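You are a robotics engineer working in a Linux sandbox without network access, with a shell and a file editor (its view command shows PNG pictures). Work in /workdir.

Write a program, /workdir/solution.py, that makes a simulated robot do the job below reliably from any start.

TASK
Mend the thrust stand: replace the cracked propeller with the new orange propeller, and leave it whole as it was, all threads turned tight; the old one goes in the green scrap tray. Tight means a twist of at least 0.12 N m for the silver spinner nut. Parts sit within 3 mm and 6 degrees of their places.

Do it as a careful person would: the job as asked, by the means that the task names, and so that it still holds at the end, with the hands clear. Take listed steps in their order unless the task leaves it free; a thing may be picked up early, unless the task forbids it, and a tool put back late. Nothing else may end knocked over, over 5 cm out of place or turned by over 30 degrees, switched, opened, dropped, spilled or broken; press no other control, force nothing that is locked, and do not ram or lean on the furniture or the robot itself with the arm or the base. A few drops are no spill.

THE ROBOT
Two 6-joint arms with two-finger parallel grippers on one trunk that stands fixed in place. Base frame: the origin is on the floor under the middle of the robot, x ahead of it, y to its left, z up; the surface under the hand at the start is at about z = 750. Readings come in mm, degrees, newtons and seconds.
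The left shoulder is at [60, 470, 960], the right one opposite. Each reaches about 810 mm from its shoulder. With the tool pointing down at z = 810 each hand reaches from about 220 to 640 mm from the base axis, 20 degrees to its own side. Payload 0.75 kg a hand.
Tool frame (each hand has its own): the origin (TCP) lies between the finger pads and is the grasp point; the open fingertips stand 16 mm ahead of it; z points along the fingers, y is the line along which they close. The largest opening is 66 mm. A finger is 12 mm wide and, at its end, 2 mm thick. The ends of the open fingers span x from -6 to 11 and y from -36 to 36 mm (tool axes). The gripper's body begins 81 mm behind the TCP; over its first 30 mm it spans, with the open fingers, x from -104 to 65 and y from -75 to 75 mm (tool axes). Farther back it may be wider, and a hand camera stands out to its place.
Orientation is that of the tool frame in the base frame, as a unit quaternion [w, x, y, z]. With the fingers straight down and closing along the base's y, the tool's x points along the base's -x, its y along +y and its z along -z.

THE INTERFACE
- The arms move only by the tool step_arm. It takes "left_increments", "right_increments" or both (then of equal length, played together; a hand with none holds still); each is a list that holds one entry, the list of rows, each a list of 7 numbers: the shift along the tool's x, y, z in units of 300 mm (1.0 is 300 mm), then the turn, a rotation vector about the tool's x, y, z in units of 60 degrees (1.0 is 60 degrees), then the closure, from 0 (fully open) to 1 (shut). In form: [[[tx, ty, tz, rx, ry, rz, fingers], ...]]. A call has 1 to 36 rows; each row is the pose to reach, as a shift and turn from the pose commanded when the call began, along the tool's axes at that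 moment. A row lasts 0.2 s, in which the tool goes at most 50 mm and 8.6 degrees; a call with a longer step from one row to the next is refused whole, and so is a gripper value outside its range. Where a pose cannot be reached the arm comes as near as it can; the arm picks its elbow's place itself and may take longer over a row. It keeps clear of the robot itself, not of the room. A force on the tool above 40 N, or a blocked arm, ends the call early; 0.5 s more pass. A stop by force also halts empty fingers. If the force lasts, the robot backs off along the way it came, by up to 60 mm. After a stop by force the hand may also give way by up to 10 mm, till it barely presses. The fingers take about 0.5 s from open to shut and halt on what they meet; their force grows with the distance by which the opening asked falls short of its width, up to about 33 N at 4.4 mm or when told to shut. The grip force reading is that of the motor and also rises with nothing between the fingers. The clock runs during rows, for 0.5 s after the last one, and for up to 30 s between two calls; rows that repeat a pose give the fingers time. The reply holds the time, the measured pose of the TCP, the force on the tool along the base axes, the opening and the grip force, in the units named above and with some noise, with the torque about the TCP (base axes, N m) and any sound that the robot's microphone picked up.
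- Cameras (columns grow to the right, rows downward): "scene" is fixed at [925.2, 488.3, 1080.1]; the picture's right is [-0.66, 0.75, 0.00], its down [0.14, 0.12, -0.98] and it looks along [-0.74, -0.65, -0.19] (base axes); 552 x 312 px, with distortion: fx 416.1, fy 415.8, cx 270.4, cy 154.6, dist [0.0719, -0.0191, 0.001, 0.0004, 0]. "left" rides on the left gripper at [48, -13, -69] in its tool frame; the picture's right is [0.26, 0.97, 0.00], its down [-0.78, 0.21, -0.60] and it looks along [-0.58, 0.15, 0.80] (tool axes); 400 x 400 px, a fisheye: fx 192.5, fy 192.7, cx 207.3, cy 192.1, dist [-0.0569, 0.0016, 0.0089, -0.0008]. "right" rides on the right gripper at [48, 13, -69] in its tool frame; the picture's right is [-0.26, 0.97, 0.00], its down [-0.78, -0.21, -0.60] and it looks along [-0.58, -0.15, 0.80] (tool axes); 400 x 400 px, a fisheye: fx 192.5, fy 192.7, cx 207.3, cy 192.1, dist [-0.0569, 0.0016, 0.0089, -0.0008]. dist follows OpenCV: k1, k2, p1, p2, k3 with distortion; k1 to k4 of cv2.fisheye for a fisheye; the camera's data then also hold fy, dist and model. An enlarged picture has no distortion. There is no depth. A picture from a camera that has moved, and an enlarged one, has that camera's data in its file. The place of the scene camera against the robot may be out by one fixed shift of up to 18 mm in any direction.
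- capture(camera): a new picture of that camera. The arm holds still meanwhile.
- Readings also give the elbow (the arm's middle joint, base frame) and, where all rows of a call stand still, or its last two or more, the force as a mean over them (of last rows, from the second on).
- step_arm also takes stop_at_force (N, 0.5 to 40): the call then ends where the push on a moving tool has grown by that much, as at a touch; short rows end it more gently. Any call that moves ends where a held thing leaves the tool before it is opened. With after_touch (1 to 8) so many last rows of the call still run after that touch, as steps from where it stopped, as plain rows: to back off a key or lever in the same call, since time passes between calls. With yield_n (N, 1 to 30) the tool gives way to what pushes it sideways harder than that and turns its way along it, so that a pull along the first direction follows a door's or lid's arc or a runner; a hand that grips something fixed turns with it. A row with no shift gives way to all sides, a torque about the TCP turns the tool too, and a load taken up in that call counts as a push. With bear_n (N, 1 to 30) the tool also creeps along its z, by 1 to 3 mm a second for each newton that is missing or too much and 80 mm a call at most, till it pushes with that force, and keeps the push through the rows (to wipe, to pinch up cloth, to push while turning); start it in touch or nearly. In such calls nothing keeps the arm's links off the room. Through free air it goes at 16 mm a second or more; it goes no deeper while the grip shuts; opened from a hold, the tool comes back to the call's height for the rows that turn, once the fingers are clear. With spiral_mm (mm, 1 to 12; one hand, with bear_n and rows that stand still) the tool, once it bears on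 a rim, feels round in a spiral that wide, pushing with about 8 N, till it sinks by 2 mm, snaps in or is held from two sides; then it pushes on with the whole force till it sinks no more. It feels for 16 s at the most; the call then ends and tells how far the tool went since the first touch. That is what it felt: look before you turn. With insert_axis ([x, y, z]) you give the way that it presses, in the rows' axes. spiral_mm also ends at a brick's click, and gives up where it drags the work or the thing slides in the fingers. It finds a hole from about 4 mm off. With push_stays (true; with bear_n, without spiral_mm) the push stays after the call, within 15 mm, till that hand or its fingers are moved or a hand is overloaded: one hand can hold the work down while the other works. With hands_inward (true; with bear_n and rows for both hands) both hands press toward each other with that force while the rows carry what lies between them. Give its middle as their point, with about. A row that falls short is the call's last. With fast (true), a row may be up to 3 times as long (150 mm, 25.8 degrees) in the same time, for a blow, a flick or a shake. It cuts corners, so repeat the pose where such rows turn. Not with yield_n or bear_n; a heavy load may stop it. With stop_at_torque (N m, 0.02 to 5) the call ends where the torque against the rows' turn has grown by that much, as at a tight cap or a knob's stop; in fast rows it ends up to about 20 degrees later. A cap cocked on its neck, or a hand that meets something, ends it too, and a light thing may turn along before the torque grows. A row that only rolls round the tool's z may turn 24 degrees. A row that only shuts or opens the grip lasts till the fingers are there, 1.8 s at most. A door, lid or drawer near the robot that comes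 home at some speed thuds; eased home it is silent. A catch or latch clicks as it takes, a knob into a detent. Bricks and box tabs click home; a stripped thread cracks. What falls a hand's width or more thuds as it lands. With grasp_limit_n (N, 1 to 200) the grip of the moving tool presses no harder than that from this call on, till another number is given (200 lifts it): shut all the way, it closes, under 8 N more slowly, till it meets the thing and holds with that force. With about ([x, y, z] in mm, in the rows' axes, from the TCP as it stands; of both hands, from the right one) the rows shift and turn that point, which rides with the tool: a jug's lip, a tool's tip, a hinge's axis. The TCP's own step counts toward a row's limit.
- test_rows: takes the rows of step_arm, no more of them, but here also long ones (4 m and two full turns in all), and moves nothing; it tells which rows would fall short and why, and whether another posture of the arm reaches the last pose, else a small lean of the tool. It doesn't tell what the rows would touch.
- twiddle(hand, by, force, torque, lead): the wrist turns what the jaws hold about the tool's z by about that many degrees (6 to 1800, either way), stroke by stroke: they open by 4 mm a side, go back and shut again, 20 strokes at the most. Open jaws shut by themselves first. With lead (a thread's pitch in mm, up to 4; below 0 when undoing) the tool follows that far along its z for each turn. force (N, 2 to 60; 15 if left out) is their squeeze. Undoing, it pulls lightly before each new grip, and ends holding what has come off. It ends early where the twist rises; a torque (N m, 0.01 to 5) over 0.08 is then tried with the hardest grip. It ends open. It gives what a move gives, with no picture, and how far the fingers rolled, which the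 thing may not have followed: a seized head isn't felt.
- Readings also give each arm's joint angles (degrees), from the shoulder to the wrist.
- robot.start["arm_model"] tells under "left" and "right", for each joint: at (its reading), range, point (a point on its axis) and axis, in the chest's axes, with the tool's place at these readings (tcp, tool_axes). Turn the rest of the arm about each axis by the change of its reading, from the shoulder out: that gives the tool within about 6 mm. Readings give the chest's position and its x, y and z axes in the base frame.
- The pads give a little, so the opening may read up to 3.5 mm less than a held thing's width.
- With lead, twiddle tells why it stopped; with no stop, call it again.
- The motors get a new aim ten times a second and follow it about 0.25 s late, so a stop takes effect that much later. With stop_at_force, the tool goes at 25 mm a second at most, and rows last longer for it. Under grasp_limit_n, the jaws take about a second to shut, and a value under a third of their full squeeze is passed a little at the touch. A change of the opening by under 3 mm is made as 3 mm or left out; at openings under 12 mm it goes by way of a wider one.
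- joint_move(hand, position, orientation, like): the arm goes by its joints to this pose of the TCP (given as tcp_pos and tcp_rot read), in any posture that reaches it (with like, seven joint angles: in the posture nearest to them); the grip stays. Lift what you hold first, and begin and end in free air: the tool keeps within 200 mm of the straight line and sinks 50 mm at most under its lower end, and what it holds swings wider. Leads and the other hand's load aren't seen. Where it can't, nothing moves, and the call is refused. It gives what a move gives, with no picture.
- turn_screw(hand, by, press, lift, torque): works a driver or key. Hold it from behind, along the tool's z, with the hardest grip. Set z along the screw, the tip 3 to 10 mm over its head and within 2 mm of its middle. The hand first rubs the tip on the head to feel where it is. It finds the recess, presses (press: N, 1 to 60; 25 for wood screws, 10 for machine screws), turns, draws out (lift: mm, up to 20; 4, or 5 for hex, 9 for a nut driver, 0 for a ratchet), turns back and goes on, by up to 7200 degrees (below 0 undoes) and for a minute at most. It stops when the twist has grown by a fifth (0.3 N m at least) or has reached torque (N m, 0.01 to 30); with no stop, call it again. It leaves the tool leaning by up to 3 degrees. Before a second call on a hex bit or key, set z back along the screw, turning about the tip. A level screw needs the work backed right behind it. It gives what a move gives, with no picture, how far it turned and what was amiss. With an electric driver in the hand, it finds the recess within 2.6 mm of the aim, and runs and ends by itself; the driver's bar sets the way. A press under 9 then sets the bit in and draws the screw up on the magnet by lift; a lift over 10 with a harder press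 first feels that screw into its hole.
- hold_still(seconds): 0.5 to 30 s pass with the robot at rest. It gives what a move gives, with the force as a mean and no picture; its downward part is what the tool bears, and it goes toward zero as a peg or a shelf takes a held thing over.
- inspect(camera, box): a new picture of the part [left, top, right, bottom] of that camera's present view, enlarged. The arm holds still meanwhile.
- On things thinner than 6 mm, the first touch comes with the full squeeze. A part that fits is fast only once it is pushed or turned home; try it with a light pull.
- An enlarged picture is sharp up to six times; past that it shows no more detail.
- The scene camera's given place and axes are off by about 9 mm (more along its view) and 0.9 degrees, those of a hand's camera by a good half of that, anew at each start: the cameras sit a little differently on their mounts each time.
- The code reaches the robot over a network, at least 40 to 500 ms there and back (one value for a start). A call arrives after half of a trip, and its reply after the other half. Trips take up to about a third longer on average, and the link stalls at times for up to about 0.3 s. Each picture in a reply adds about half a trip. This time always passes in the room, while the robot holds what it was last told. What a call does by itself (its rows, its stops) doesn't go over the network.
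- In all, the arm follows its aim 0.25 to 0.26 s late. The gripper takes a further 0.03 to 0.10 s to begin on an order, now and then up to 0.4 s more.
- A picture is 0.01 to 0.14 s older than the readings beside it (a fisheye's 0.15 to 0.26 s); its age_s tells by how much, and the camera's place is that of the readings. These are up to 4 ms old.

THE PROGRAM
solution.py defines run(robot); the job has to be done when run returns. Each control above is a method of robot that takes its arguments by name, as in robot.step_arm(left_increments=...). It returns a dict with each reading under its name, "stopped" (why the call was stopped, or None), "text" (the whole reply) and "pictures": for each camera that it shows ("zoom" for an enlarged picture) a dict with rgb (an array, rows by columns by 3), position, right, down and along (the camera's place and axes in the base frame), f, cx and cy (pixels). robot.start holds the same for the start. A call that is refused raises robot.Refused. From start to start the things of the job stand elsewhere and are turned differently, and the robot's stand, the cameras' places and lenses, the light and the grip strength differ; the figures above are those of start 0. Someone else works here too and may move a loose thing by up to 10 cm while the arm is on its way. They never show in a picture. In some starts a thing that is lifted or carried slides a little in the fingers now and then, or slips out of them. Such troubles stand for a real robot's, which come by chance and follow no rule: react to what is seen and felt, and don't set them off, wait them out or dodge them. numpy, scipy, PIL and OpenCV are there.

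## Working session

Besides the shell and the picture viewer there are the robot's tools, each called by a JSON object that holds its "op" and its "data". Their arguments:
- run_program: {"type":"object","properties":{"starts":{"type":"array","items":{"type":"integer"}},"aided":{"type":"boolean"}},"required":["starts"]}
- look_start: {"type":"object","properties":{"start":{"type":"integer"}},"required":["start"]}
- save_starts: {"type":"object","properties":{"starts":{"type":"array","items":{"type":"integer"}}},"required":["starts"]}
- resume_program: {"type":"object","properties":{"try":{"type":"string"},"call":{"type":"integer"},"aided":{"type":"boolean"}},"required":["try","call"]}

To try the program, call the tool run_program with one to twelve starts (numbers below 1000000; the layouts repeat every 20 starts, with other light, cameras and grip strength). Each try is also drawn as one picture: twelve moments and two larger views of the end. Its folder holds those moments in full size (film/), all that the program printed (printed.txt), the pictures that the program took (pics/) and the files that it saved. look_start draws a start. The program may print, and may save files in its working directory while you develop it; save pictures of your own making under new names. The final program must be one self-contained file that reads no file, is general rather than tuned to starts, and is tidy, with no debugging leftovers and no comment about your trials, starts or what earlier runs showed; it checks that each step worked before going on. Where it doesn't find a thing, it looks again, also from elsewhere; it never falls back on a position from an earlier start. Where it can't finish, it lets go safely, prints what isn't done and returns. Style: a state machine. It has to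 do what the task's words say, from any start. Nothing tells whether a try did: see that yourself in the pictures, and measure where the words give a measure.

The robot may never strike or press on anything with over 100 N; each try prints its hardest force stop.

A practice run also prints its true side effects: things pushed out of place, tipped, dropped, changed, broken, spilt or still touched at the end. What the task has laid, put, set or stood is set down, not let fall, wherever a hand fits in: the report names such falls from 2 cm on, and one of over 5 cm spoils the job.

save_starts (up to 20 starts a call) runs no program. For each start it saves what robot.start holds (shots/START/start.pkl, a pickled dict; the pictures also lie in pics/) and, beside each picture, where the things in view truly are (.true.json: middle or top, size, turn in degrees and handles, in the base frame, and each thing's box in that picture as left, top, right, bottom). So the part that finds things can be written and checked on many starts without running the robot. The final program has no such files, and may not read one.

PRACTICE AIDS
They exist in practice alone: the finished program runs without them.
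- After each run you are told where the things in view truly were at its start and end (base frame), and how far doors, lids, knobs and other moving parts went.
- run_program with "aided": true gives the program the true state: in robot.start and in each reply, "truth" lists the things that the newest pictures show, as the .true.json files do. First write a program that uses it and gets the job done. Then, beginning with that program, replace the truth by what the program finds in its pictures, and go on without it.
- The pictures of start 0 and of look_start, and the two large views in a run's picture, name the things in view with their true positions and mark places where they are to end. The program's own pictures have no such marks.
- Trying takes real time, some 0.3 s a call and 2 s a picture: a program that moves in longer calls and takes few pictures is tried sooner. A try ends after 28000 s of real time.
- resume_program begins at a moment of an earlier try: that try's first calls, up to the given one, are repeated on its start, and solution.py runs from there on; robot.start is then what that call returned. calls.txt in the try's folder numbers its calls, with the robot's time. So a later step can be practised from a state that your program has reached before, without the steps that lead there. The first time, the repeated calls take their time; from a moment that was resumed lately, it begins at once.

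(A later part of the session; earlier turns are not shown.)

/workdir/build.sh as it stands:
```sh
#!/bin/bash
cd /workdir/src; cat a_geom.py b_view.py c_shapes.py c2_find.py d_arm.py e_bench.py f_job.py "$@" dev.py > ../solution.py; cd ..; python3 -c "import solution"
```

```bash
cd /workdir && sed -n 331,660p src/f_job.py
```

```text
            arm.settle(over_tip(0, offset - drift), 0.4, 1.5, hover=3.5)
            arm.slide(SHAFT_TOP - 6 - self.on_stand(arm)[2, 3], 2.0, 7.0, swing=True)
            reached = self.on_stand(arm)[:3, 3]
            met = apply(inverse(bench.stand) @ arm.stopped_at, part.pose[:3, 3])[:2]
            note("PECK", part.name, offset, "met", met, "reached", reached, turn_of(self.on_stand(arm)))
            if reached[2] < SHAFT_TOP - 1.6 and length(reached[:2]) < 3:
                return
            drift += 0.5 * (met - offset)
            odds *= 0.1 + ramp(length(offsets - met), 0.6, 1.4)
            arm.slide(SHAFT_TOP + 5 - reached[2], 3.0)
        raise Mishap(f"the {part.name} does not go over the shaft")

    def sits_right(self, part, seen, seat):
        askew = abs(wrapped(heading(seen[:3, 0]) - heading(seat[:3, 0]), 180))
        return abs(seen[2, 3] - seat[2, 3]) < 3 and (askew < 4 or part.kind != "propeller")

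    def mount(self, part):
        """Put a part over the shaft, lower it as far as it goes, and see that it sits there."""
        bench, seat, arm = self.bench, self.loosely_seated(part), None
        if part.place != "stand":
            arm = self.fetch(part, part.turned_all_ways(bench.stand @ seat))
            if arm is None:
                raise Mishap(f"the {part.name} can't be lifted")
            pose = inverse(bench.stand) @ self.best_goal(arm, part.turned_all_ways(bench.stand @ seat))
            self.feel_for_shaft(arm, heading(pose[:3, 0]))
            if arm.slide(seat[2, 3] - 8 - self.on_stand(arm)[2, 3], force=7.0):
                raise Mishap(f"the {part.name} meets no seat")
            note("SEAT", untwist(self.on_stand(arm)))
            self.let_go(arm, "stand", pose)
        seen = self.seen_on_shaft(part, arm)
        if seen is None:
            part.place, part.pose = "lost", bench.stand
            raise Mishap(f"the {part.name} is not on the shaft")
        if not self.sits_right(part, seen, seat):
            part.pose = level(seen, max(seen[2, 3], seat[2, 3]))
            self.set_aside(part)
            raise Mishap(f"the {part.name} did not sit right")

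    # Turning the nut

    def nut_hold(self, bearing):
        """The hand's pose that grips the nut on the stand, with the camera toward a bearing."""
        return shift(*self.bench.pose_of(self.bench.nut)[:3, 3]) @ top_hold("nut", bearing)

    def straddle_nut(self):
        """Bring the open fingers of the nearer arm down on both sides of the nut."""
        arm = self.nearest_arm(self.bench.stand[:3, 3])
        bearing = arm.shoulder_bearing(self.bench.stand[:3, 3])
        arm.set_fingers(PART_OPENING)
        self.travel(arm, shift(z=36) @ self.nut_hold(bearing))
        self.watch_stand(arm)
        arm.move(self.nut_hold(bearing), pace=12.0)
        return arm

    def grip_nut(self, arm, sign):
        """Open the fingers, wind the wrist back for a stroke this way, and shut them on the nut's middle."""
        arm.set_fingers(PART_OPENING)
        arm.roll(-sign * arm.roll_room(-sign))
        self.watch_stand(arm)
        arm.settle(self.nut_hold(heading(arm.pose[:3, 0])))
        arm.set_fingers(0)
        if not arm.grips("nut"):
            raise Mishap("the fingers missed the nut")

    def turn_nut(self, arm, by, **options):
        """Turn the gripped nut, and keep count of its height. Tells how far it turned."""
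        nut, turned = self.bench.nut, arm.roll(by, **options)
        nut.pose = shift(z=np.clip(nut.pose[2, 3] - turned / 360 * PITCH, SEAT["nut"], SEAT["nut"] + THREAD_LENGTH))
        note("  turn", by, turned, "torque", arm.torque, arm.force, arm.opening, nut.pose[2, 3])
        if not arm.grips("nut"):
            raise Mishap("the fingers slid off the nut")
        return turned

    def wrist_friction(self, arm):
        """The torque that is read while the empty hand rolls the way that tightens."""
        readings = []
        for _ in range(6):
            arm.roll(2)
            readings.append(arm.torque)
        return np.mean(readings[2:])

    def pull_tight(self, arm, friction):
        """Turn on in small steps till the nut takes the twist wanted. Gives the twist that it took last."""
        twists = [0.0, 0.0]
        for _ in range(20):
            self.turn_nut(arm, 2)
            twists.append(friction - arm.torque)
            if np.mean(twists[-2:]) > TWIST_WANTED or np.sum(np.greater(twists, TWIST_ENOUGH)) >= 12:
                break
        note("TWISTS", friction, np.array(twists))
        return np.mean(twists[-2:])

    # After a mishap

    def free_hand(self, arm):
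        """Stop pushing, let go of what isn't carried, and rise. Gives the part that left the fingers, if one did."""
        arm.relax()
        part, lost = arm.held, None
        if part:
            pose = self.on_stand(arm)
            on_shaft = length(pose[:2, 3]) < 4 and pose[2, 3] < SHAFT_TOP - 1.6
            if not arm.grips(part.kind) or on_shaft and not arm.slide(SEAT["propeller"] - 8 - pose[2, 3]):
                self.let_go(arm, "lost", shift(*level_point((arm.pose @ part.pose)[:3, 3])))
                lost = part
        elif arm.opening < PART_OPENING - 12:
            arm.set_fingers(PART_OPENING)
        self.rise(arm)
        return lost

    def check_shaft_for(self, part):
        """See whether a part that left the fingers over the stand has come down on the shaft."""
        loose = part.pose
        if length(loose[:2, 3] - self.bench.stand[:2, 3]) < 15:
            part.place, part.pose = "stand", self.loosely_seated(part)
            if self.seen_on_shaft(part) is None:
                part.place, part.pose = "lost", loose


# ---------------------------------------------------------------- the job

STEPS = {"survey": "find the stand, the tray and the new propeller",
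         "unscrew": "undo the spinner nut",
         "park_nut": "take the nut off",
         "park_washer": "take the washer off",
         "scrap": "lay the cracked propeller in the tray",
         "fit_propeller": "fit the new propeller",
         "fit_washer": "fit the washer",
         "fit_nut": "fit the nut",
         "tighten": "turn the nut tight",
         "inspect": "check the finished work",
         "clear": "clear the hands"}
PATIENCE = 20


class Job(Worker):
    """The state machine. Each state is a method that gives the name of the next."""

    def __init__(self, robot):
        super().__init__(robot)
        self.troubles = (Mishap, robot.Refused)
        self.failed = []
        self.patience = PATIENCE
        self.lost = None
        self.tight = False

    def work(self):
        state = "survey"
        while state:
            note("=====", state)
            try:
                state = getattr(self, state)()
            except self.troubles as trouble:
                print(f"{state}: {trouble}")
                note("MISHAP", state, trouble)
                self.failed.append(getattr(trouble, "retry", None) or (state if state in STEPS else self.failed[-1]))
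                self.patience -= getattr(trouble, "weight", 1)
                state = "recover" if self.patience > 0 else "give_up"

    def survey(self):
        bench = self.bench
        middle = np.array([400, 0, BENCH_Z])
        for arm in self.arms:
            arm.set_fingers(FULL_OPENING)
            if not arm.calibrate():
                self.travel(arm, viewpoint(arm, middle + Y * 150 * arm.outward, 200 + 10 * len(self.failed)))
                if not arm.calibrate():
                    raise Mishap(f"the {arm.side} camera does not make out its fingers")

        def on_plate(arm, blades):
            plate = match(arm.look(), "stand", level_point(blades[:3, 3]), 25)
            return None if plate is None else (plate, level(inverse(plate) @ blades, SEAT["propeller"]))

        bench.stand, blades = self.seek("stand", "propeller", middle + Z * SEAT["propeller"], 300, on_plate,
                                        distance=330)
        bench.old.pose = seated("propeller") @ turn(Z * heading(blades[:3, 0]))
        arm = self.nearest_arm(bench.stand[:3, 3])
        self.orient(arm)
        bench.old.pose = self.blades = inverse(bench.stand) @ along_blades(arm.look(), bench.pose_of(bench.old))
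        note("BLADES", untwist(self.blades))
        first = bench.stand
        self.orient(self.other(arm))
        agreed = displaced(first, difference(bench.stand, first) / 2)
        note("ARMS DIFFER", difference(bench.stand, first)[[0, 1, 5]])
        bench.place_stand(self.other(arm), agreed)
        self.orient(arm)
        bench.place_stand(arm, agreed)
        middle, bench.far = bench.stand[:3, 3], bench.stand[0, 3] + 200
        bench.tray = self.seek("tray", "tray", middle, 400)
        bench.new.pose = shift(*middle)
        self.find_part(bench.new, 400)
        return "unscrew"

    def unscrew(self):
        self.tight = False
        arm = self.straddle_nut()
        left = 360 * ((SEAT["nut"] + THREAD_LENGTH - self.bench.nut.pose[2, 3]) / PITCH + 0.5)
        while left > 5:
            self.grip_nut(arm, -1)
            left += self.turn_nut(arm, -min(left, arm.roll_room(-1)))
        arm.set_fingers(PART_OPENING)
        return "park_nut"

    def park_nut(self):
        if not self.take_off(self.bench.nut):
            self.bench.nut.pose = shift(z=-2 * PITCH) @ self.bench.nut.pose
            raise Mishap("the nut does not come off", "unscrew")
        return "park_washer"

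    def park_washer(self):
        if not self.take_off(self.bench.washer):
            raise Mishap("the washer does not come off")
        return "scrap"

    def scrapped(self):
        """Whether the cracked propeller is seen to lie in the tray."""
        bench = self.bench
        self.find_part(bench.old)
        self.find_tray()
        note("IN TRAY", untwist(inverse(bench.tray) @ bench.old.pose))
        return lies_in_tray(bench.tray, bench.old.pose)

    def scrap(self):
        bench, part = self.bench, self.bench.old
        for other in (bench.nut, bench.washer):
            if not self.holder() and other.place == "bench" and within(bench.tray, TRAY_HALF, other.pose[:3, 3]):
                self.set_aside(other)
        if part.place != "tray" or not self.scrapped():
            arm = self.fetch(part, part.turned_all_ways(bench.tray @ shift(z=TRAY_FLOOR)))
            if arm is None:
                raise Mishap("the cracked propeller can't be lifted")
            self.find_tray()
            goal = self.best_goal(arm, part.turned_all_ways(bench.tray @ shift(z=TRAY_FLOOR)))
            self.travel(arm, shift(z=80) @ goal @ inverse(part.pose))
            self.put_down(arm, "tray", goal)
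            if not self.scrapped():
                raise Mishap("the cracked propeller does not lie in the tray")
        return "clear" if self.tight else "fit_propeller"

    def fit_propeller(self):
        self.mount(self.bench.new)
        return "fit_washer"

    def fit_washer(self):
        self.mount(self.bench.washer)
        return "fit_nut"

    def fit_nut(self):
        self.mount(self.bench.nut)
        return "tighten"

    def tighten(self):
        nut, arm = self.bench.nut, self.straddle_nut()
        friction, turned, self.tight = self.wrist_friction(arm), 0, False
        while not self.tight:
            if turned > 360 * (THREAD_LENGTH / PITCH + 2.5):
                raise Mishap("the nut does not get tight", "unscrew")
            self.grip_nut(arm, 1)
            if nut.pose[2, 3] > SEAT["nut"] + THREAD_LENGTH - PITCH:
                arm.steer(arm.turns_to(shift(z=-2.5) @ arm.pose), free=False)
            stroke = arm.roll_room(1) - 42
            went = self.turn_nut(arm, stroke, pace=9.0, stop_at_torque=0.1)
            turned += max(went, 30)
            if went < stroke - 5 or friction - arm.torque > 0.1:
                self.tight = self.pull_tight(arm, friction) > TWIST_ENOUGH
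        note("TURNED", turned)
        arm.relax()
        arm.set_fingers(PART_OPENING)
        seen = self.seen_on_shaft(nut, arm)
        if seen is None or seen[2, 3] > SEAT["nut"] + 2.8:
            raise Mishap("the nut is not down on its seat", "unscrew")
        return "inspect"

    def inspect(self):
        bench = self.bench
        arm = self.nearest_arm(bench.stand[:3, 3])
        self.orient(arm)
        blades = inverse(bench.stand) @ along_blades(arm.look(), bench.pose_of(bench.new))
        note("BLADES", untwist(blades))
        if not self.sits_right(bench.new, blades, self.blades):
            raise Mishap("the new propeller has turned", "unscrew")
        return "scrap"

    def clear(self):
        for arm in self.arms:
            self.rest(arm)
        return None

    def recover(self):
        """Free the hands, find the stand afresh, and go back to the step that failed."""
        self.viewing_distance = VIEWING_DISTANCES[len(self.failed) % len(VIEWING_DISTANCES)]
        for arm in self.arms:
            self.lost = self.free_hand(arm) or self.lost
        if self.failed[-1] != "survey":
            for arm in self.arms:
                if not arm.held:
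                    self.orient(arm)
            arm = self.holder()
            if arm and (self.failed[-2:] == [self.failed[-1]] * 2 or not self.bench.see_held(arm)
                        or lean_of(-inverse(arm.held.pose)[:3, 2]) > 45):
                self.park(arm)
                self.orient(arm)
            if self.lost:
                self.check_shaft_for(self.lost)
                self.lost = None
        return self.failed[-1]

    def give_up(self):
        """Put down what is held, clear the hands, and tell what is left to do."""
        for arm in self.arms:
            with suppress(*self.troubles):
                self.free_hand(arm)
                if arm.held:
                    self.park(arm)
            with suppress(*self.troubles):
                if arm.held:
                    arm.slide(BENCH_Z - arm.pose[2, 3], 4.0)
                    arm.set_fingers(PART_OPENING)
                self.rest(arm)
        states = list(STEPS)
        print("Not done:", "; ".join(STEPS[state] for state in states[states.index(self.failed[-1]):-1]))
        return None


def run(robot):
    Job(robot).work()
```

```bash
cd /workdir && cp -r src src_v5 && ./build.sh && wc -l solution.py
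```

```text
1956 solution.py
```

{"op": "run_program", "data": {"starts": [1,4,16,17,18,10], "aided": true}}

```text
start 1: the program ran to its end; ended at 834 s after 541 calls; force stops 0; side effects: none; picture: runs/029_start1/film.png
truly, at the start (base frame, mm): new orange propeller middle [290.0, 220.0, 772.0], turned -30.0 degrees; blue thrust washer middle [325.0, 30.0, 848.0], turned -90.0 degrees; silver spinner nut middle [325.0, 30.0, 867.0], turned -90.0 degrees; cracked propeller middle [325.0, 30.0, 839.0], turned -90.0 degrees; green scrap tray top [402.0, -195.0, 754.0], turned -103.0 degrees; red propeller nut middle [586.0, -179.0, 947.0], turned -90.0 degrees; green scrap tray middle [402.0, -195.0, 761.0], turned -103.0 degrees; motor bell middle [586.0, -179.0, 925.0], turned to 0.0 degrees (shut 0.0, open 360.0); thrust stand middle [325.0, 30.0, 806.0], turned -90.0 degrees; propeller peg middle [290.0, 220.0, 763.0], turned -120.0 degrees; roll stick middle [295.0, 402.0, 816.0], turned to -0.0 degrees (shut -25.0, open 25.0); long-nose pliers middle [595.0, -205.0, 759.0], turned -85.0 degrees; pliers handle middle [612.0, -189.0, 759.0], turned to -0.0 degrees (shut 0.0, open 35.0); blue spudger middle [652.0, -143.0, 757.0], turned -106.0 degrees; transmitter power button middle [295.0, 450.0, 792.0], slid to -0.0 (shut 0.0, open 2.0); radio transmitter middle [317.0, 450.0, 771.0], turned -90.0 degrees
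truly, at the end (base frame, mm): new orange propeller middle [325.0, 30.0, 839.0], turned -90.0 degrees; blue thrust washer middle [325.0, 30.0, 848.0], turned -106.0 degrees; silver spinner nut middle [325.0, 30.0, 867.0], turned 142.0 degrees; cracked propeller middle [402.0, -196.0, 758.0], turned 168.0 degrees; green scrap tray top [402.0, -195.0, 754.0], turned -103.0 degrees; radio transmitter middle [317.0, 450.0, 771.0], turned -90.0 degrees; propeller peg middle [292.0, 219.0, 763.0], turned -120.0 degrees; green scrap tray middle [402.0, -195.0, 761.0], turned -103.0 degrees; red propeller nut middle [586.0, -520.0, 947.0], turned -90.0 degrees; motor bell middle [586.0, -520.0, 925.0], turned to 0.0 degrees (shut 0.0, open 360.0); red propeller nut middle [586.0, -179.0, 947.0], turned -90.0 degrees; spare radio receiver middle [570.0, -494.0, 763.0], turned -63.0 degrees; motor bell middle [586.0, -179.0, 925.0], turned to 0.0 degrees (shut 0.0, open 360.0); bench scale middle [550.0, 520.0, 761.0], turned -90.0 degrees; scale pan middle [574.0, 520.0, 778.0], slid to 0.1 (shut -1.0, open 4.0); thrust stand middle [325.0, 30.0, 806.0], turned -90.0 degrees
truly, parts that move: motor bell turns from 0 (shut) to 360 (open) degrees: 0 at the start, 0 to 0 on the way, 0 at the end; roll stick turns from -25 (shut) to 25 (open) degrees: -0 at the start, -0 to -0 on the way, -0 at the end; pliers handle turns from 0 (shut) to 35 (open) degrees: -0 at the start, -0 to -0 on the way, -0 at the end; transmitter power button slides from 0 (shut) to 2 (open) mm: -0 at the start, -0 to -0 on the way, -0 at the end; throttle stick turns from -25 (shut) to 25 (open) degrees: -25 at the start, -25 to -25 on the way, -25 at the end; arming switch turns from -25 (shut)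 to 25 (open) degrees: -25 at the start, -25 to -25 on the way, -25 at the end; motor bell turns from 0 (shut) to 360 (open) degrees: 0 at the start, 0 to 0 on the way, 0 at the end; motor bell turns from 0 (shut) to 360 (open) degrees: 0 at the start, 0 to 0 on the way, 0 at the end

start 4: the program ran to its end; ended at 919 s after 580 calls; force stops 0; side effects: none; picture: runs/029_start4/film.png
truly, at the start (base frame, mm): new orange propeller middle [322.0, 193.0, 772.0], turned 8.0 degrees; blue thrust washer middle [425.0, 30.0, 848.0], turned -90.0 degrees; silver spinner nut middle [425.0, 30.0, 867.0], turned -90.0 degrees; cracked propeller middle [425.0, 30.0, 839.0], turned -90.0 degrees; green scrap tray top [509.0, -139.0, 754.0], turned -90.0 degrees; thrust stand middle [425.0, 30.0, 806.0], turned -90.0 degrees; green scrap tray middle [509.0, -139.0, 761.0], turned -90.0 degrees; propeller peg middle [322.0, 193.0, 763.0], turned -82.0 degrees; roll stick middle [395.0, 402.0, 816.0], turned to -0.0 degrees (shut -25.0, open 25.0); red propeller nut middle [686.0, -180.0, 947.0], turned -90.0 degrees; motor bell middle [686.0, -180.0, 925.0], turned to 0.0 degrees (shut 0.0, open 360.0); transmitter power button middle [395.0, 450.0, 792.0], slid to -0.0 (shut 0.0, open 2.0); radio transmitter middle [418.0, 450.0, 771.0], turned -90.0 degrees; throttle stick middle [383.0, 498.0, 813.0], turned to -25.0 degrees (shut -25.0, open 25.0); long-nose pliers middle [695.0, -205.0, 759.0], turned -85.0 degrees; pliers handle middle [712.0, -189.0, 759.0], turned to -0.0 degrees (shut 0.0, open 35.0)
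truly, at the end (base frame, mm): new orange propeller middle [425.0, 30.0, 839.0], turned -90.0 degrees; blue thrust washer middle [425.0, 30.0, 848.0], turned -90.0 degrees; silver spinner nut middle [425.0, 30.0, 867.0], turned 142.0 degrees; cracked propeller middle [512.0, -134.0, 758.0], turned 179.0 degrees; green scrap tray top [509.0, -139.0, 754.0], turned -90.0 degrees; roll stick middle [395.0, 402.0, 816.0], turned to -0.0 degrees (shut -25.0, open 25.0); transmitter power button middle [395.0, 450.0, 792.0], slid to -0.0 (shut 0.0, open 2.0); radio transmitter middle [418.0, 450.0, 771.0], turned -90.0 degrees; propeller peg middle [321.0, 194.0, 763.0], turned -82.0 degrees; green scrap tray middle [509.0, -139.0, 761.0], turned -90.0 degrees; red propeller nut middle [686.0, -520.0, 947.0], turned -90.0 degrees; motor bell middle [686.0, -520.0, 925.0], turned to 0.0 degrees (shut 0.0, open 360.0); thrust stand middle [425.0, 30.0, 806.0], turned -90.0 degrees; spare radio receiver middle [670.0, -494.0, 763.0], turned -63.0 degrees; red propeller nut middle [686.0, -180.0, 947.0], turned -90.0 degrees; motor bell middle [686.0, -180.0, 925.0], turned to 0.0 degrees (shut 0.0, open 360.0)
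truly, parts that move: roll stick turns from -25 (shut) to 25 (open) degrees: -0 at the start, -0 to -0 on the way, -0 at the end; motor bell turns from 0 (shut) to 360 (open) degrees: 0 at the start, 0 to 0 on the way, 0 at the end; transmitter power button slides from 0 (shut) to 2 (open) mm: -0 at the start, -0 to -0 on the way, -0 at the end; throttle stick turns from -25 (shut) to 25 (open) degrees: -25 at the start, -25 to -25 on the way, -25 at the end; pliers handle turns from 0 (shut) to 35 (open) degrees: -0 at the start, -0 to -0 on the way, -0 at the end; motor bell turns from 0 (shut) to 360 (open) degrees: 0 at the start, 0 to 0 on the way, 0 at the end; motor bell turns from 0 (shut) to 360 (open) degrees: 0 at the start, 0 to 0 on the way, 0 at the end; scale pan slides from -1 (shut) to 4 (open) mm: 0.1 at the start, 0.1 to 0.1 on the way, 0.1 at the end

start 16: the program ran to its end; ended at 817 s after 535 calls; force stops 0; side effects: none; picture: runs/029_start16/film.png
truly, at the start (base frame, mm): new orange propeller middle [408.0, 94.0, 772.0], turned -11.0 degrees; blue thrust washer middle [375.0, -70.0, 848.0], turned -90.0 degrees; silver spinner nut middle [375.0, -70.0, 867.0], turned -90.0 degrees; cracked propeller middle [375.0, -70.0, 839.0], turned -90.0 degrees; green scrap tray top [391.0, -278.0, 754.0], turned -115.0 degrees; propeller peg middle [408.0, 94.0, 763.0], turned -101.0 degrees; thrust stand middle [375.0, -70.0, 806.0], turned -90.0 degrees; roll stick middle [345.0, 302.0, 816.0], turned to -0.0 degrees (shut -25.0, open 25.0); green scrap tray middle [391.0, -278.0, 761.0], turned -115.0 degrees; transmitter power button middle [345.0, 350.0, 792.0], slid to -0.0 (shut 0.0, open 2.0); red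 propeller nut middle [636.0, -280.0, 947.0], turned -90.0 degrees; radio transmitter middle [368.0, 350.0, 771.0], turned -90.0 degrees; motor bell middle [636.0, -280.0, 925.0], turned to 0.0 degrees (shut 0.0, open 360.0); throttle stick middle [333.0, 398.0, 813.0], turned to -25.0 degrees (shut -25.0, open 25.0); arming switch middle [400.0, 418.0, 806.0], turned to -25.0 degrees (shut -25.0, open 25.0); voltage checker middle [710.0, 51.0, 756.0], turned -10.0 degrees
truly, at the end (base frame, mm): new orange propeller middle [375.0, -70.0, 839.0], turned -90.0 degrees; blue thrust washer middle [375.0, -70.0, 848.0], turned -90.0 degrees; silver spinner nut middle [375.0, -70.0, 867.0], turned 156.0 degrees; cracked propeller middle [393.0, -275.0, 758.0], turned 154.0 degrees; green scrap tray top [391.0, -278.0, 754.0], turned -115.0 degrees; roll stick middle [345.0, 302.0, 816.0], turned to -0.0 degrees (shut -25.0, open 25.0); radio transmitter middle [368.0, 350.0, 771.0], turned -90.0 degrees; green scrap tray middle [391.0, -278.0, 761.0], turned -115.0 degrees; red propeller nut middle [636.0, -280.0, 947.0], turned -90.0 degrees; motor bell middle [636.0, -280.0, 925.0], turned to 0.0 degrees (shut 0.0, open 360.0); propeller peg middle [407.0, 95.0, 763.0], turned -101.0 degrees; thrust stand middle [375.0, -70.0, 806.0], turned -90.0 degrees; long-nose pliers middle [645.0, -305.0, 759.0], turned -85.0 degrees; motor bell middle [636.0, -620.0, 925.0], turned to 0.0 degrees (shut 0.0, open 360.0); spare radio receiver middle [620.0, -594.0, 763.0], turned -63.0 degrees; pliers handle middle [662.0, -289.0, 759.0], turned to -0.0 degrees (shut 0.0, open 35.0)
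truly, parts that move: roll stick turns from -25 (shut) to 25 (open) degrees: -0 at the start, -0 to -0 on the way, -0 at the end; transmitter power button slides from 0 (shut) to 2 (open) mm: -0 at the start, -0 to -0 on the way, -0 at the end; motor bell turns from 0 (shut) to 360 (open) degrees: 0 at the start, 0 to 0 on the way, 0 at the end; throttle stick turns from -25 (shut) to 25 (open) degrees: -25 at the start, -25 to -25 on the way, -25 at the end; arming switch turns from -25 (shut) to 25 (open) degrees: -25 at the start, -25 to -25 on the way, -25 at the end; motor bell turns from 0 (shut) to 360 (open) degrees: 0 at the start, 0 to 0 on the way, 0 at the end; motor bell turns from 0 (shut) to 360 (open) degrees: 0 at the start, 0 to 0 on the way, 0 at the end; tare button slides from 0 (shut) to 2 (open) mm: -0 at the start, -0 to -0 on the way, -0 at the end

start 17: the program ran to its end; ended at 768 s after 522 calls; force stops 0; side effects: none; picture: runs/029_start17/film.png
truly, at the start (base frame, mm): new orange propeller middle [459.0, 231.0, 772.0], turned 4.0 degrees; blue thrust washer middle [375.0, 80.0, 848.0], turned -90.0 degrees; silver spinner nut middle [375.0, 80.0, 867.0], turned -90.0 degrees; cracked propeller middle [375.0, 80.0, 839.0], turned -90.0 degrees; green scrap tray top [449.0, -116.0, 754.0], turned -116.0 degrees; green scrap tray middle [449.0, -116.0, 761.0], turned -116.0 degrees; roll stick middle [345.0, 452.0, 816.0], turned to -0.0 degrees (shut -25.0, open 25.0); thrust stand middle [375.0, 80.0, 806.0], turned -90.0 degrees; propeller peg middle [459.0, 231.0, 763.0], turned -86.0 degrees; red propeller nut middle [636.0, -129.0, 947.0], turned -90.0 degrees; motor bell middle [636.0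, -129.0, 925.0], turned to 0.0 degrees (shut 0.0, open 360.0); transmitter power button middle [345.0, 500.0, 792.0], slid to -0.0 (shut 0.0, open 2.0); radio transmitter middle [367.0, 500.0, 771.0], turned -90.0 degrees; throttle stick middle [333.0, 548.0, 813.0], turned to -25.0 degrees (shut -25.0, open 25.0); arming switch middle [400.0, 569.0, 806.0], turned to -25.0 degrees (shut -25.0, open 25.0); long-nose pliers middle [645.0, -155.0, 759.0], turned -85.0 degrees
truly, at the end (base frame, mm): new orange propeller middle [375.0, 80.0, 839.0], turned -90.0 degrees; blue thrust washer middle [374.0, 80.0, 848.0], turned -90.0 degrees; silver spinner nut middle [375.0, 80.0, 867.0], turned 145.0 degrees; cracked propeller middle [454.0, -118.0, 758.0], turned 152.0 degrees; green scrap tray top [449.0, -116.0, 754.0], turned -116.0 degrees; roll stick middle [345.0, 452.0, 816.0], turned to -0.0 degrees (shut -25.0, open 25.0); radio transmitter middle [367.0, 500.0, 771.0], turned -90.0 degrees; propeller peg middle [459.0, 232.0, 763.0], turned -86.0 degrees; red propeller nut middle [636.0, -470.0, 947.0], turned -90.0 degrees; motor bell middle [636.0, -470.0, 925.0], turned to 0.0 degrees (shut 0.0, open 360.0); green scrap tray middle [449.0, -116.0, 761.0], turned -116.0 degrees; thrust stand middle [375.0, 80.0, 806.0], turned -90.0 degrees; spare radio receiver middle [620.0, -444.0, 763.0], turned -63.0 degrees; five-wire signal lead middle [607.0, -506.0, 757.0], turned -90.0 degrees; red propeller nut middle [636.0, -129.0, 947.0], turned -90.0 degrees; motor bell middle [636.0, -129.0, 925.0], turned to 0.0 degrees (shut 0.0, open 360.0)
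truly, parts that move: roll stick turns from -25 (shut) to 25 (open) degrees: -0 at the start, -0 to -0 on the way, -0 at the end; motor bell turns from 0 (shut) to 360 (open) degrees: 0 at the start, 0 to 0 on the way, 0 at the end; transmitter power button slides from 0 (shut) to 2 (open) mm: -0 at the start, -0 to -0 on the way, -0 at the end; throttle stick turns from -25 (shut) to 25 (open) degrees: -25 at the start, -25 to -25 on the way, -25 at the end; arming switch turns from -25 (shut) to 25 (open) degrees: -25 at the start, -25 to -25 on the way, -25 at the end; motor bell turns from 0 (shut) to 360 (open) degrees: 0 at the start, 0 to 0 on the way, 0 at the end; motor bell turns from 0 (shut) to 360 (open) degrees: 0 at the start, 0 to 0 on the way, 0 at the end; pliers handle turns from 0 (shut) to 35 (open) degrees: -0 at the start, -0 to -0 on the way, -0 at the end

start 18: the program ran to its end; ended at 783 s after 540 calls; force stops 0; side effects: none; picture: runs/029_start18/film.png
truly, at the start (base frame, mm): new orange propeller middle [351.0, 261.0, 772.0], turned 26.0 degrees; blue thrust washer middle [375.0, 80.0, 848.0], turned -90.0 degrees; silver spinner nut middle [375.0, 80.0, 867.0], turned -90.0 degrees; cracked propeller middle [375.0, 80.0, 839.0], turned -90.0 degrees; green scrap tray top [448.0, -108.0, 754.0], turned -68.0 degrees; green scrap tray middle [448.0, -108.0, 761.0], turned -68.0 degrees; thrust stand middle [375.0, 80.0, 806.0], turned -90.0 degrees; red propeller nut middle [636.0, -129.0, 947.0], turned -90.0 degrees; motor bell middle [636.0, -129.0, 925.0], turned to 0.0 degrees (shut 0.0, open 360.0); propeller peg middle [351.0, 261.0, 763.0], turned -64.0 degrees; long-nose pliers middle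 [645.0, -155.0, 759.0], turned -85.0 degrees; roll stick middle [345.0, 452.0, 816.0], turned to -0.0 degrees (shut -25.0, open 25.0); pliers handle middle [662.0, -139.0, 759.0], turned to -0.0 degrees (shut 0.0, open 35.0); blue spudger middle [702.0, -93.0, 757.0], turned -106.0 degrees
truly, at the end (base frame, mm): new orange propeller middle [375.0, 80.0, 839.0], turned -92.0 degrees; blue thrust washer middle [375.0, 80.0, 848.0], turned -60.0 degrees; silver spinner nut middle [375.0, 80.0, 867.0], turned 144.0 degrees; cracked propeller middle [450.0, -108.0, 758.0], turned -160.0 degrees; green scrap tray top [448.0, -107.0, 754.0], turned -68.0 degrees; roll stick middle [345.0, 452.0, 816.0], turned to -0.0 degrees (shut -25.0, open 25.0); radio transmitter middle [367.0, 500.0, 771.0], turned -90.0 degrees; propeller peg middle [351.0, 260.0, 763.0], turned -64.0 degrees; red propeller nut middle [636.0, -470.0, 947.0], turned -90.0 degrees; motor bell middle [636.0, -470.0, 925.0], turned to 0.0 degrees (shut 0.0, open 360.0); thrust stand middle [375.0, 80.0, 806.0], turned -90.0 degrees; green scrap tray middle [448.0, -107.0, 761.0], turned -68.0 degrees; spare radio receiver middle [620.0, -444.0, 763.0], turned -63.0 degrees; five-wire signal lead middle [607.0, -506.0, 757.0], turned -90.0 degrees; red propeller nut middle [636.0, -129.0, 947.0], turned -90.0 degrees; motor bell middle [636.0, -129.0, 925.0], turned to 0.0 degrees (shut 0.0, open 360.0)
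truly, parts that move: motor bell turns from 0 (shut) to 360 (open) degrees: 0 at the start, 0 to 0 on the way, 0 at the end; roll stick turns from -25 (shut) to 25 (open) degrees: -0 at the start, -0 to -0 on the way, -0 at the end; pliers handle turns from 0 (shut) to 35 (open) degrees: -0 at the start, -0 to -0 on the way, -0 at the end; transmitter power button slides from 0 (shut) to 2 (open) mm: -0 at the start, -0 to -0 on the way, -0 at the end; throttle stick turns from -25 (shut) to 25 (open) degrees: -25 at the start, -25 to -25 on the way, -25 at the end; tare button slides from 0 (shut) to 2 (open) mm: -0 at the start, -0 to -0 on the way, -0 at the end; motor bell turns from 0 (shut) to 360 (open) degrees: 0 at the start, 0 to 0 on the way, 0 at the end; motor bell turns from 0 (shut) to 360 (open) degrees: 0 at the start, 0 to 0 on the way, 0 at the end

start 10: the program ran to its end; ended at 713 s after 485 calls; force stops 0; side effects: none; picture: runs/029_start10/film.png
truly, at the start (base frame, mm): new orange propeller middle [404.0, 230.0, 772.0], turned 19.0 degrees; blue thrust washer middle [325.0, 80.0, 848.0], turned -90.0 degrees; silver spinner nut middle [325.0, 80.0, 867.0], turned -90.0 degrees; cracked propeller middle [325.0, 80.0, 839.0], turned -90.0 degrees; green scrap tray top [323.0, -115.0, 754.0], turned -60.0 degrees; green scrap tray middle [323.0, -115.0, 761.0], turned -60.0 degrees; red propeller nut middle [586.0, -130.0, 947.0], turned -90.0 degrees; motor bell middle [586.0, -130.0, 925.0], turned to 0.0 degrees (shut 0.0, open 360.0); propeller peg middle [404.0, 230.0, 763.0], turned -71.0 degrees; thrust stand middle [325.0, 80.0, 806.0], turned -90.0 degrees; roll stick middle [295.0, 452.0,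 816.0], turned to -0.0 degrees (shut -25.0, open 25.0); transmitter power button middle [295.0, 500.0, 792.0], slid to -0.0 (shut 0.0, open 2.0); long-nose pliers middle [595.0, -155.0, 759.0], turned -85.0 degrees; radio transmitter middle [318.0, 500.0, 771.0], turned -90.0 degrees; tare button middle [482.0, 525.0, 772.0], slid to -0.0 (shut 0.0, open 2.0); pliers handle middle [612.0, -139.0, 759.0], turned to -0.0 degrees (shut 0.0, open 35.0)
truly, at the end (base frame, mm): new orange propeller middle [325.0, 80.0, 839.0], turned -90.0 degrees; blue thrust washer middle [325.0, 80.0, 848.0], turned -90.0 degrees; silver spinner nut middle [325.0, 80.0, 867.0], turned 131.0 degrees; cracked propeller middle [323.0, -111.0, 758.0], turned -149.0 degrees; green scrap tray top [323.0, -115.0, 754.0], turned -60.0 degrees; roll stick middle [295.0, 452.0, 816.0], turned to -0.0 degrees (shut -25.0, open 25.0); throttle stick middle [283.0, 548.0, 813.0], turned to -25.0 degrees (shut -25.0, open 25.0); radio transmitter middle [318.0, 500.0, 771.0], turned -90.0 degrees; propeller peg middle [405.0, 231.0, 763.0], turned -71.0 degrees; red propeller nut middle [586.0, -470.0, 947.0], turned -90.0 degrees; motor bell middle [586.0, -470.0, 925.0], turned to 0.0 degrees (shut 0.0, open 360.0); spare radio receiver middle [570.0, -444.0, 763.0], turned -63.0 degrees; green scrap tray middle [323.0, -115.0, 761.0], turned -60.0 degrees; thrust stand middle [325.0, 80.0, 806.0], turned -90.0 degrees; five-wire signal lead middle [557.0, -506.0, 757.0], turned -90.0 degrees; bench scale middle [550.0, 570.0, 761.0], turned -90.0 degrees
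truly, parts that move: motor bell turns from 0 (shut) to 360 (open) degrees: 0 at the start, 0 to 0 on the way, 0 at the end; roll stick turns from -25 (shut) to 25 (open) degrees: -0 at the start, -0 to -0 on the way, -0 at the end; transmitter power button slides from 0 (shut) to 2 (open) mm: -0 at the start, -0 to -0 on the way, -0 at the end; tare button slides from 0 (shut) to 2 (open) mm: -0 at the start, -0 to -0 on the way, -0 at the end; pliers handle turns from 0 (shut) to 35 (open) degrees: -0 at the start, -0 to -0 on the way, -0 at the end; throttle stick turns from -25 (shut) to 25 (open) degrees: -25 at the start, -25 to -25 on the way, -25 at the end; motor bell turns from 0 (shut) to 360 (open) degrees: 0 at the start, 0 to 0 on the way, 0 at the end; motor bell turns from 0 (shut) to 360 (open) degrees: 0 at the start, 0 to 0 on the way, 0 at the end
```

```bash
cd /workdir && for s in 1 4 16 17 18 10; do echo "== $s"; grep -c PECK runs/029_start$s/notes.txt; grep "MISHAP\|TWISTS\|TURNED\|ON SHAFT\|IN TRAY\|^!" runs/029_start$s/notes.txt | grep -v "twist has\|torque" | cut -c1-160; done
```

```text
== 1
5
IN TRAY [ 0.56 -0.04  4.    0.    0.    0.63]
ON SHAFT new propeller [  0.24   0.    85.54   0.2    0.1  -86.82]
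ON SHAFT thrust washer [ 0.07 -0.05 94.24  0.04 -0.12  0.  ]
ON SHAFT spinner nut [  0.11   0.6  108.5    0.3   -0.13   0.  ]
TWISTS -0.09 [0.   0.   0.21 0.18 0.22 0.32 0.48]
TURNED 2175.03
ON SHAFT spinner nut [ -0.42   0.64 104.08   0.19   0.27   0.  ]
IN TRAY [ 0.95 -0.57  4.    0.    0.    0.64]
== 4
3
IN TRAY [ 3.55  3.27  4.    0.    0.   -1.96]
ON SHAFT new propeller [  0.11   0.23  85.42   0.22   0.27 -88.98]
ON SHAFT thrust washer [ 0.16  0.54 94.91 -0.01 -0.49 -0.25]
ON SHAFT spinner nut [ -0.19   0.58 108.22   0.16   0.15  -0.25]
TWISTS -0.09 [0.   0.   0.18 0.21 0.22 0.21 0.18 0.37]
TURNED 2143.66
ON SHAFT spinner nut [ -0.03   0.32 103.5    0.22  -0.27   0.  ]
IN TRAY [ 3.06  6.56  4.    0.    0.   -2.08]
== 16
4
IN TRAY [ 1.05  3.62  4.    0.    0.   -0.11]
ON SHAFT new propeller [ -0.06   0.65  85.83   0.21  -0.35 -90.22]
ON SHAFT thrust washer [-0.01  0.08 94.06 -0.38  0.   -0.16]
ON SHAFT spinner nut [ -0.08   0.16 108.35  -0.03  -0.17  -0.16]
TWISTS -0.07 [0.   0.   0.15 0.17 0.19 0.23 0.22 0.21 0.24 0.21 0.27 0.36]
TURNED 2172.09
ON SHAFT spinner nut [ -0.06   0.23 103.7    0.04  -0.07   0.  ]
IN TRAY [ 2.14  4.64  4.    0.    0.   -0.49]
== 17
4
IN TRAY [ 2.81  0.87  4.    0.    0.   -1.59]
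ON SHAFT new propeller [  0.19  -0.02  85.26   0.13   0.15 -87.23]
ON SHAFT thrust washer [ 0.02  0.09 94.21  0.33  0.11 -0.26]
ON SHAFT spinner nut [  0.16  -0.23 108.37   0.52   0.2  -15.26]
TWISTS -0.07 [0.   0.   0.21 0.2  0.19 0.18 0.38]
TURNED 2140.55
ON SHAFT spinner nut [  0.21  -0.13 103.43   0.39   0.36   0.  ]
IN TRAY [ 3.34  1.35  4.    0.    0.   -1.46]
== 18
3
IN TRAY [ -0.25   0.16   4.     0.     0.   177.59]
ON SHAFT new propeller [  0.13   0.05  85.63   0.08   0.15 -90.02]
ON SHAFT thrust washer [ 0.01  0.17 94.49  0.03 -0.07 -0.18]
ON SHAFT spinner nut [ -0.42   0.04 108.46  -0.21  -0.18  -0.18]
TWISTS -0.07 [0.   0.   0.22 0.25 0.22 0.23 0.24 0.35]
TURNED 2175.36
ON SHAFT spinner nut [ -0.55   0.48 104.05  -0.1    0.23  -0.  ]
IN TRAY [ -1.16  -2.5    4.     0.     0.   177.95]
== 10
3
IN TRAY [  1.07   3.9    4.     0.     0.   179.85]
ON SHAFT new propeller [  0.1    0.14  85.22   0.36   0.18 -91.57]
ON SHAFT thrust washer [ 0.14  0.04 94.19  0.19 -0.15 -0.36]
ON SHAFT spinner nut [ -0.13   0.01 108.43  -0.02  -0.29  -0.36]
TWISTS -0.10 [0.   0.   0.19 0.18 0.16 0.21 0.16 0.19 0.22 0.26 0.34]
TURNED 2177.72
ON SHAFT spinner nut [ -0.33   0.22 103.7    0.35  -0.22  -0.  ]
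IN TRAY [  1.37   4.16   4.     0.     0.   179.8 ]
```

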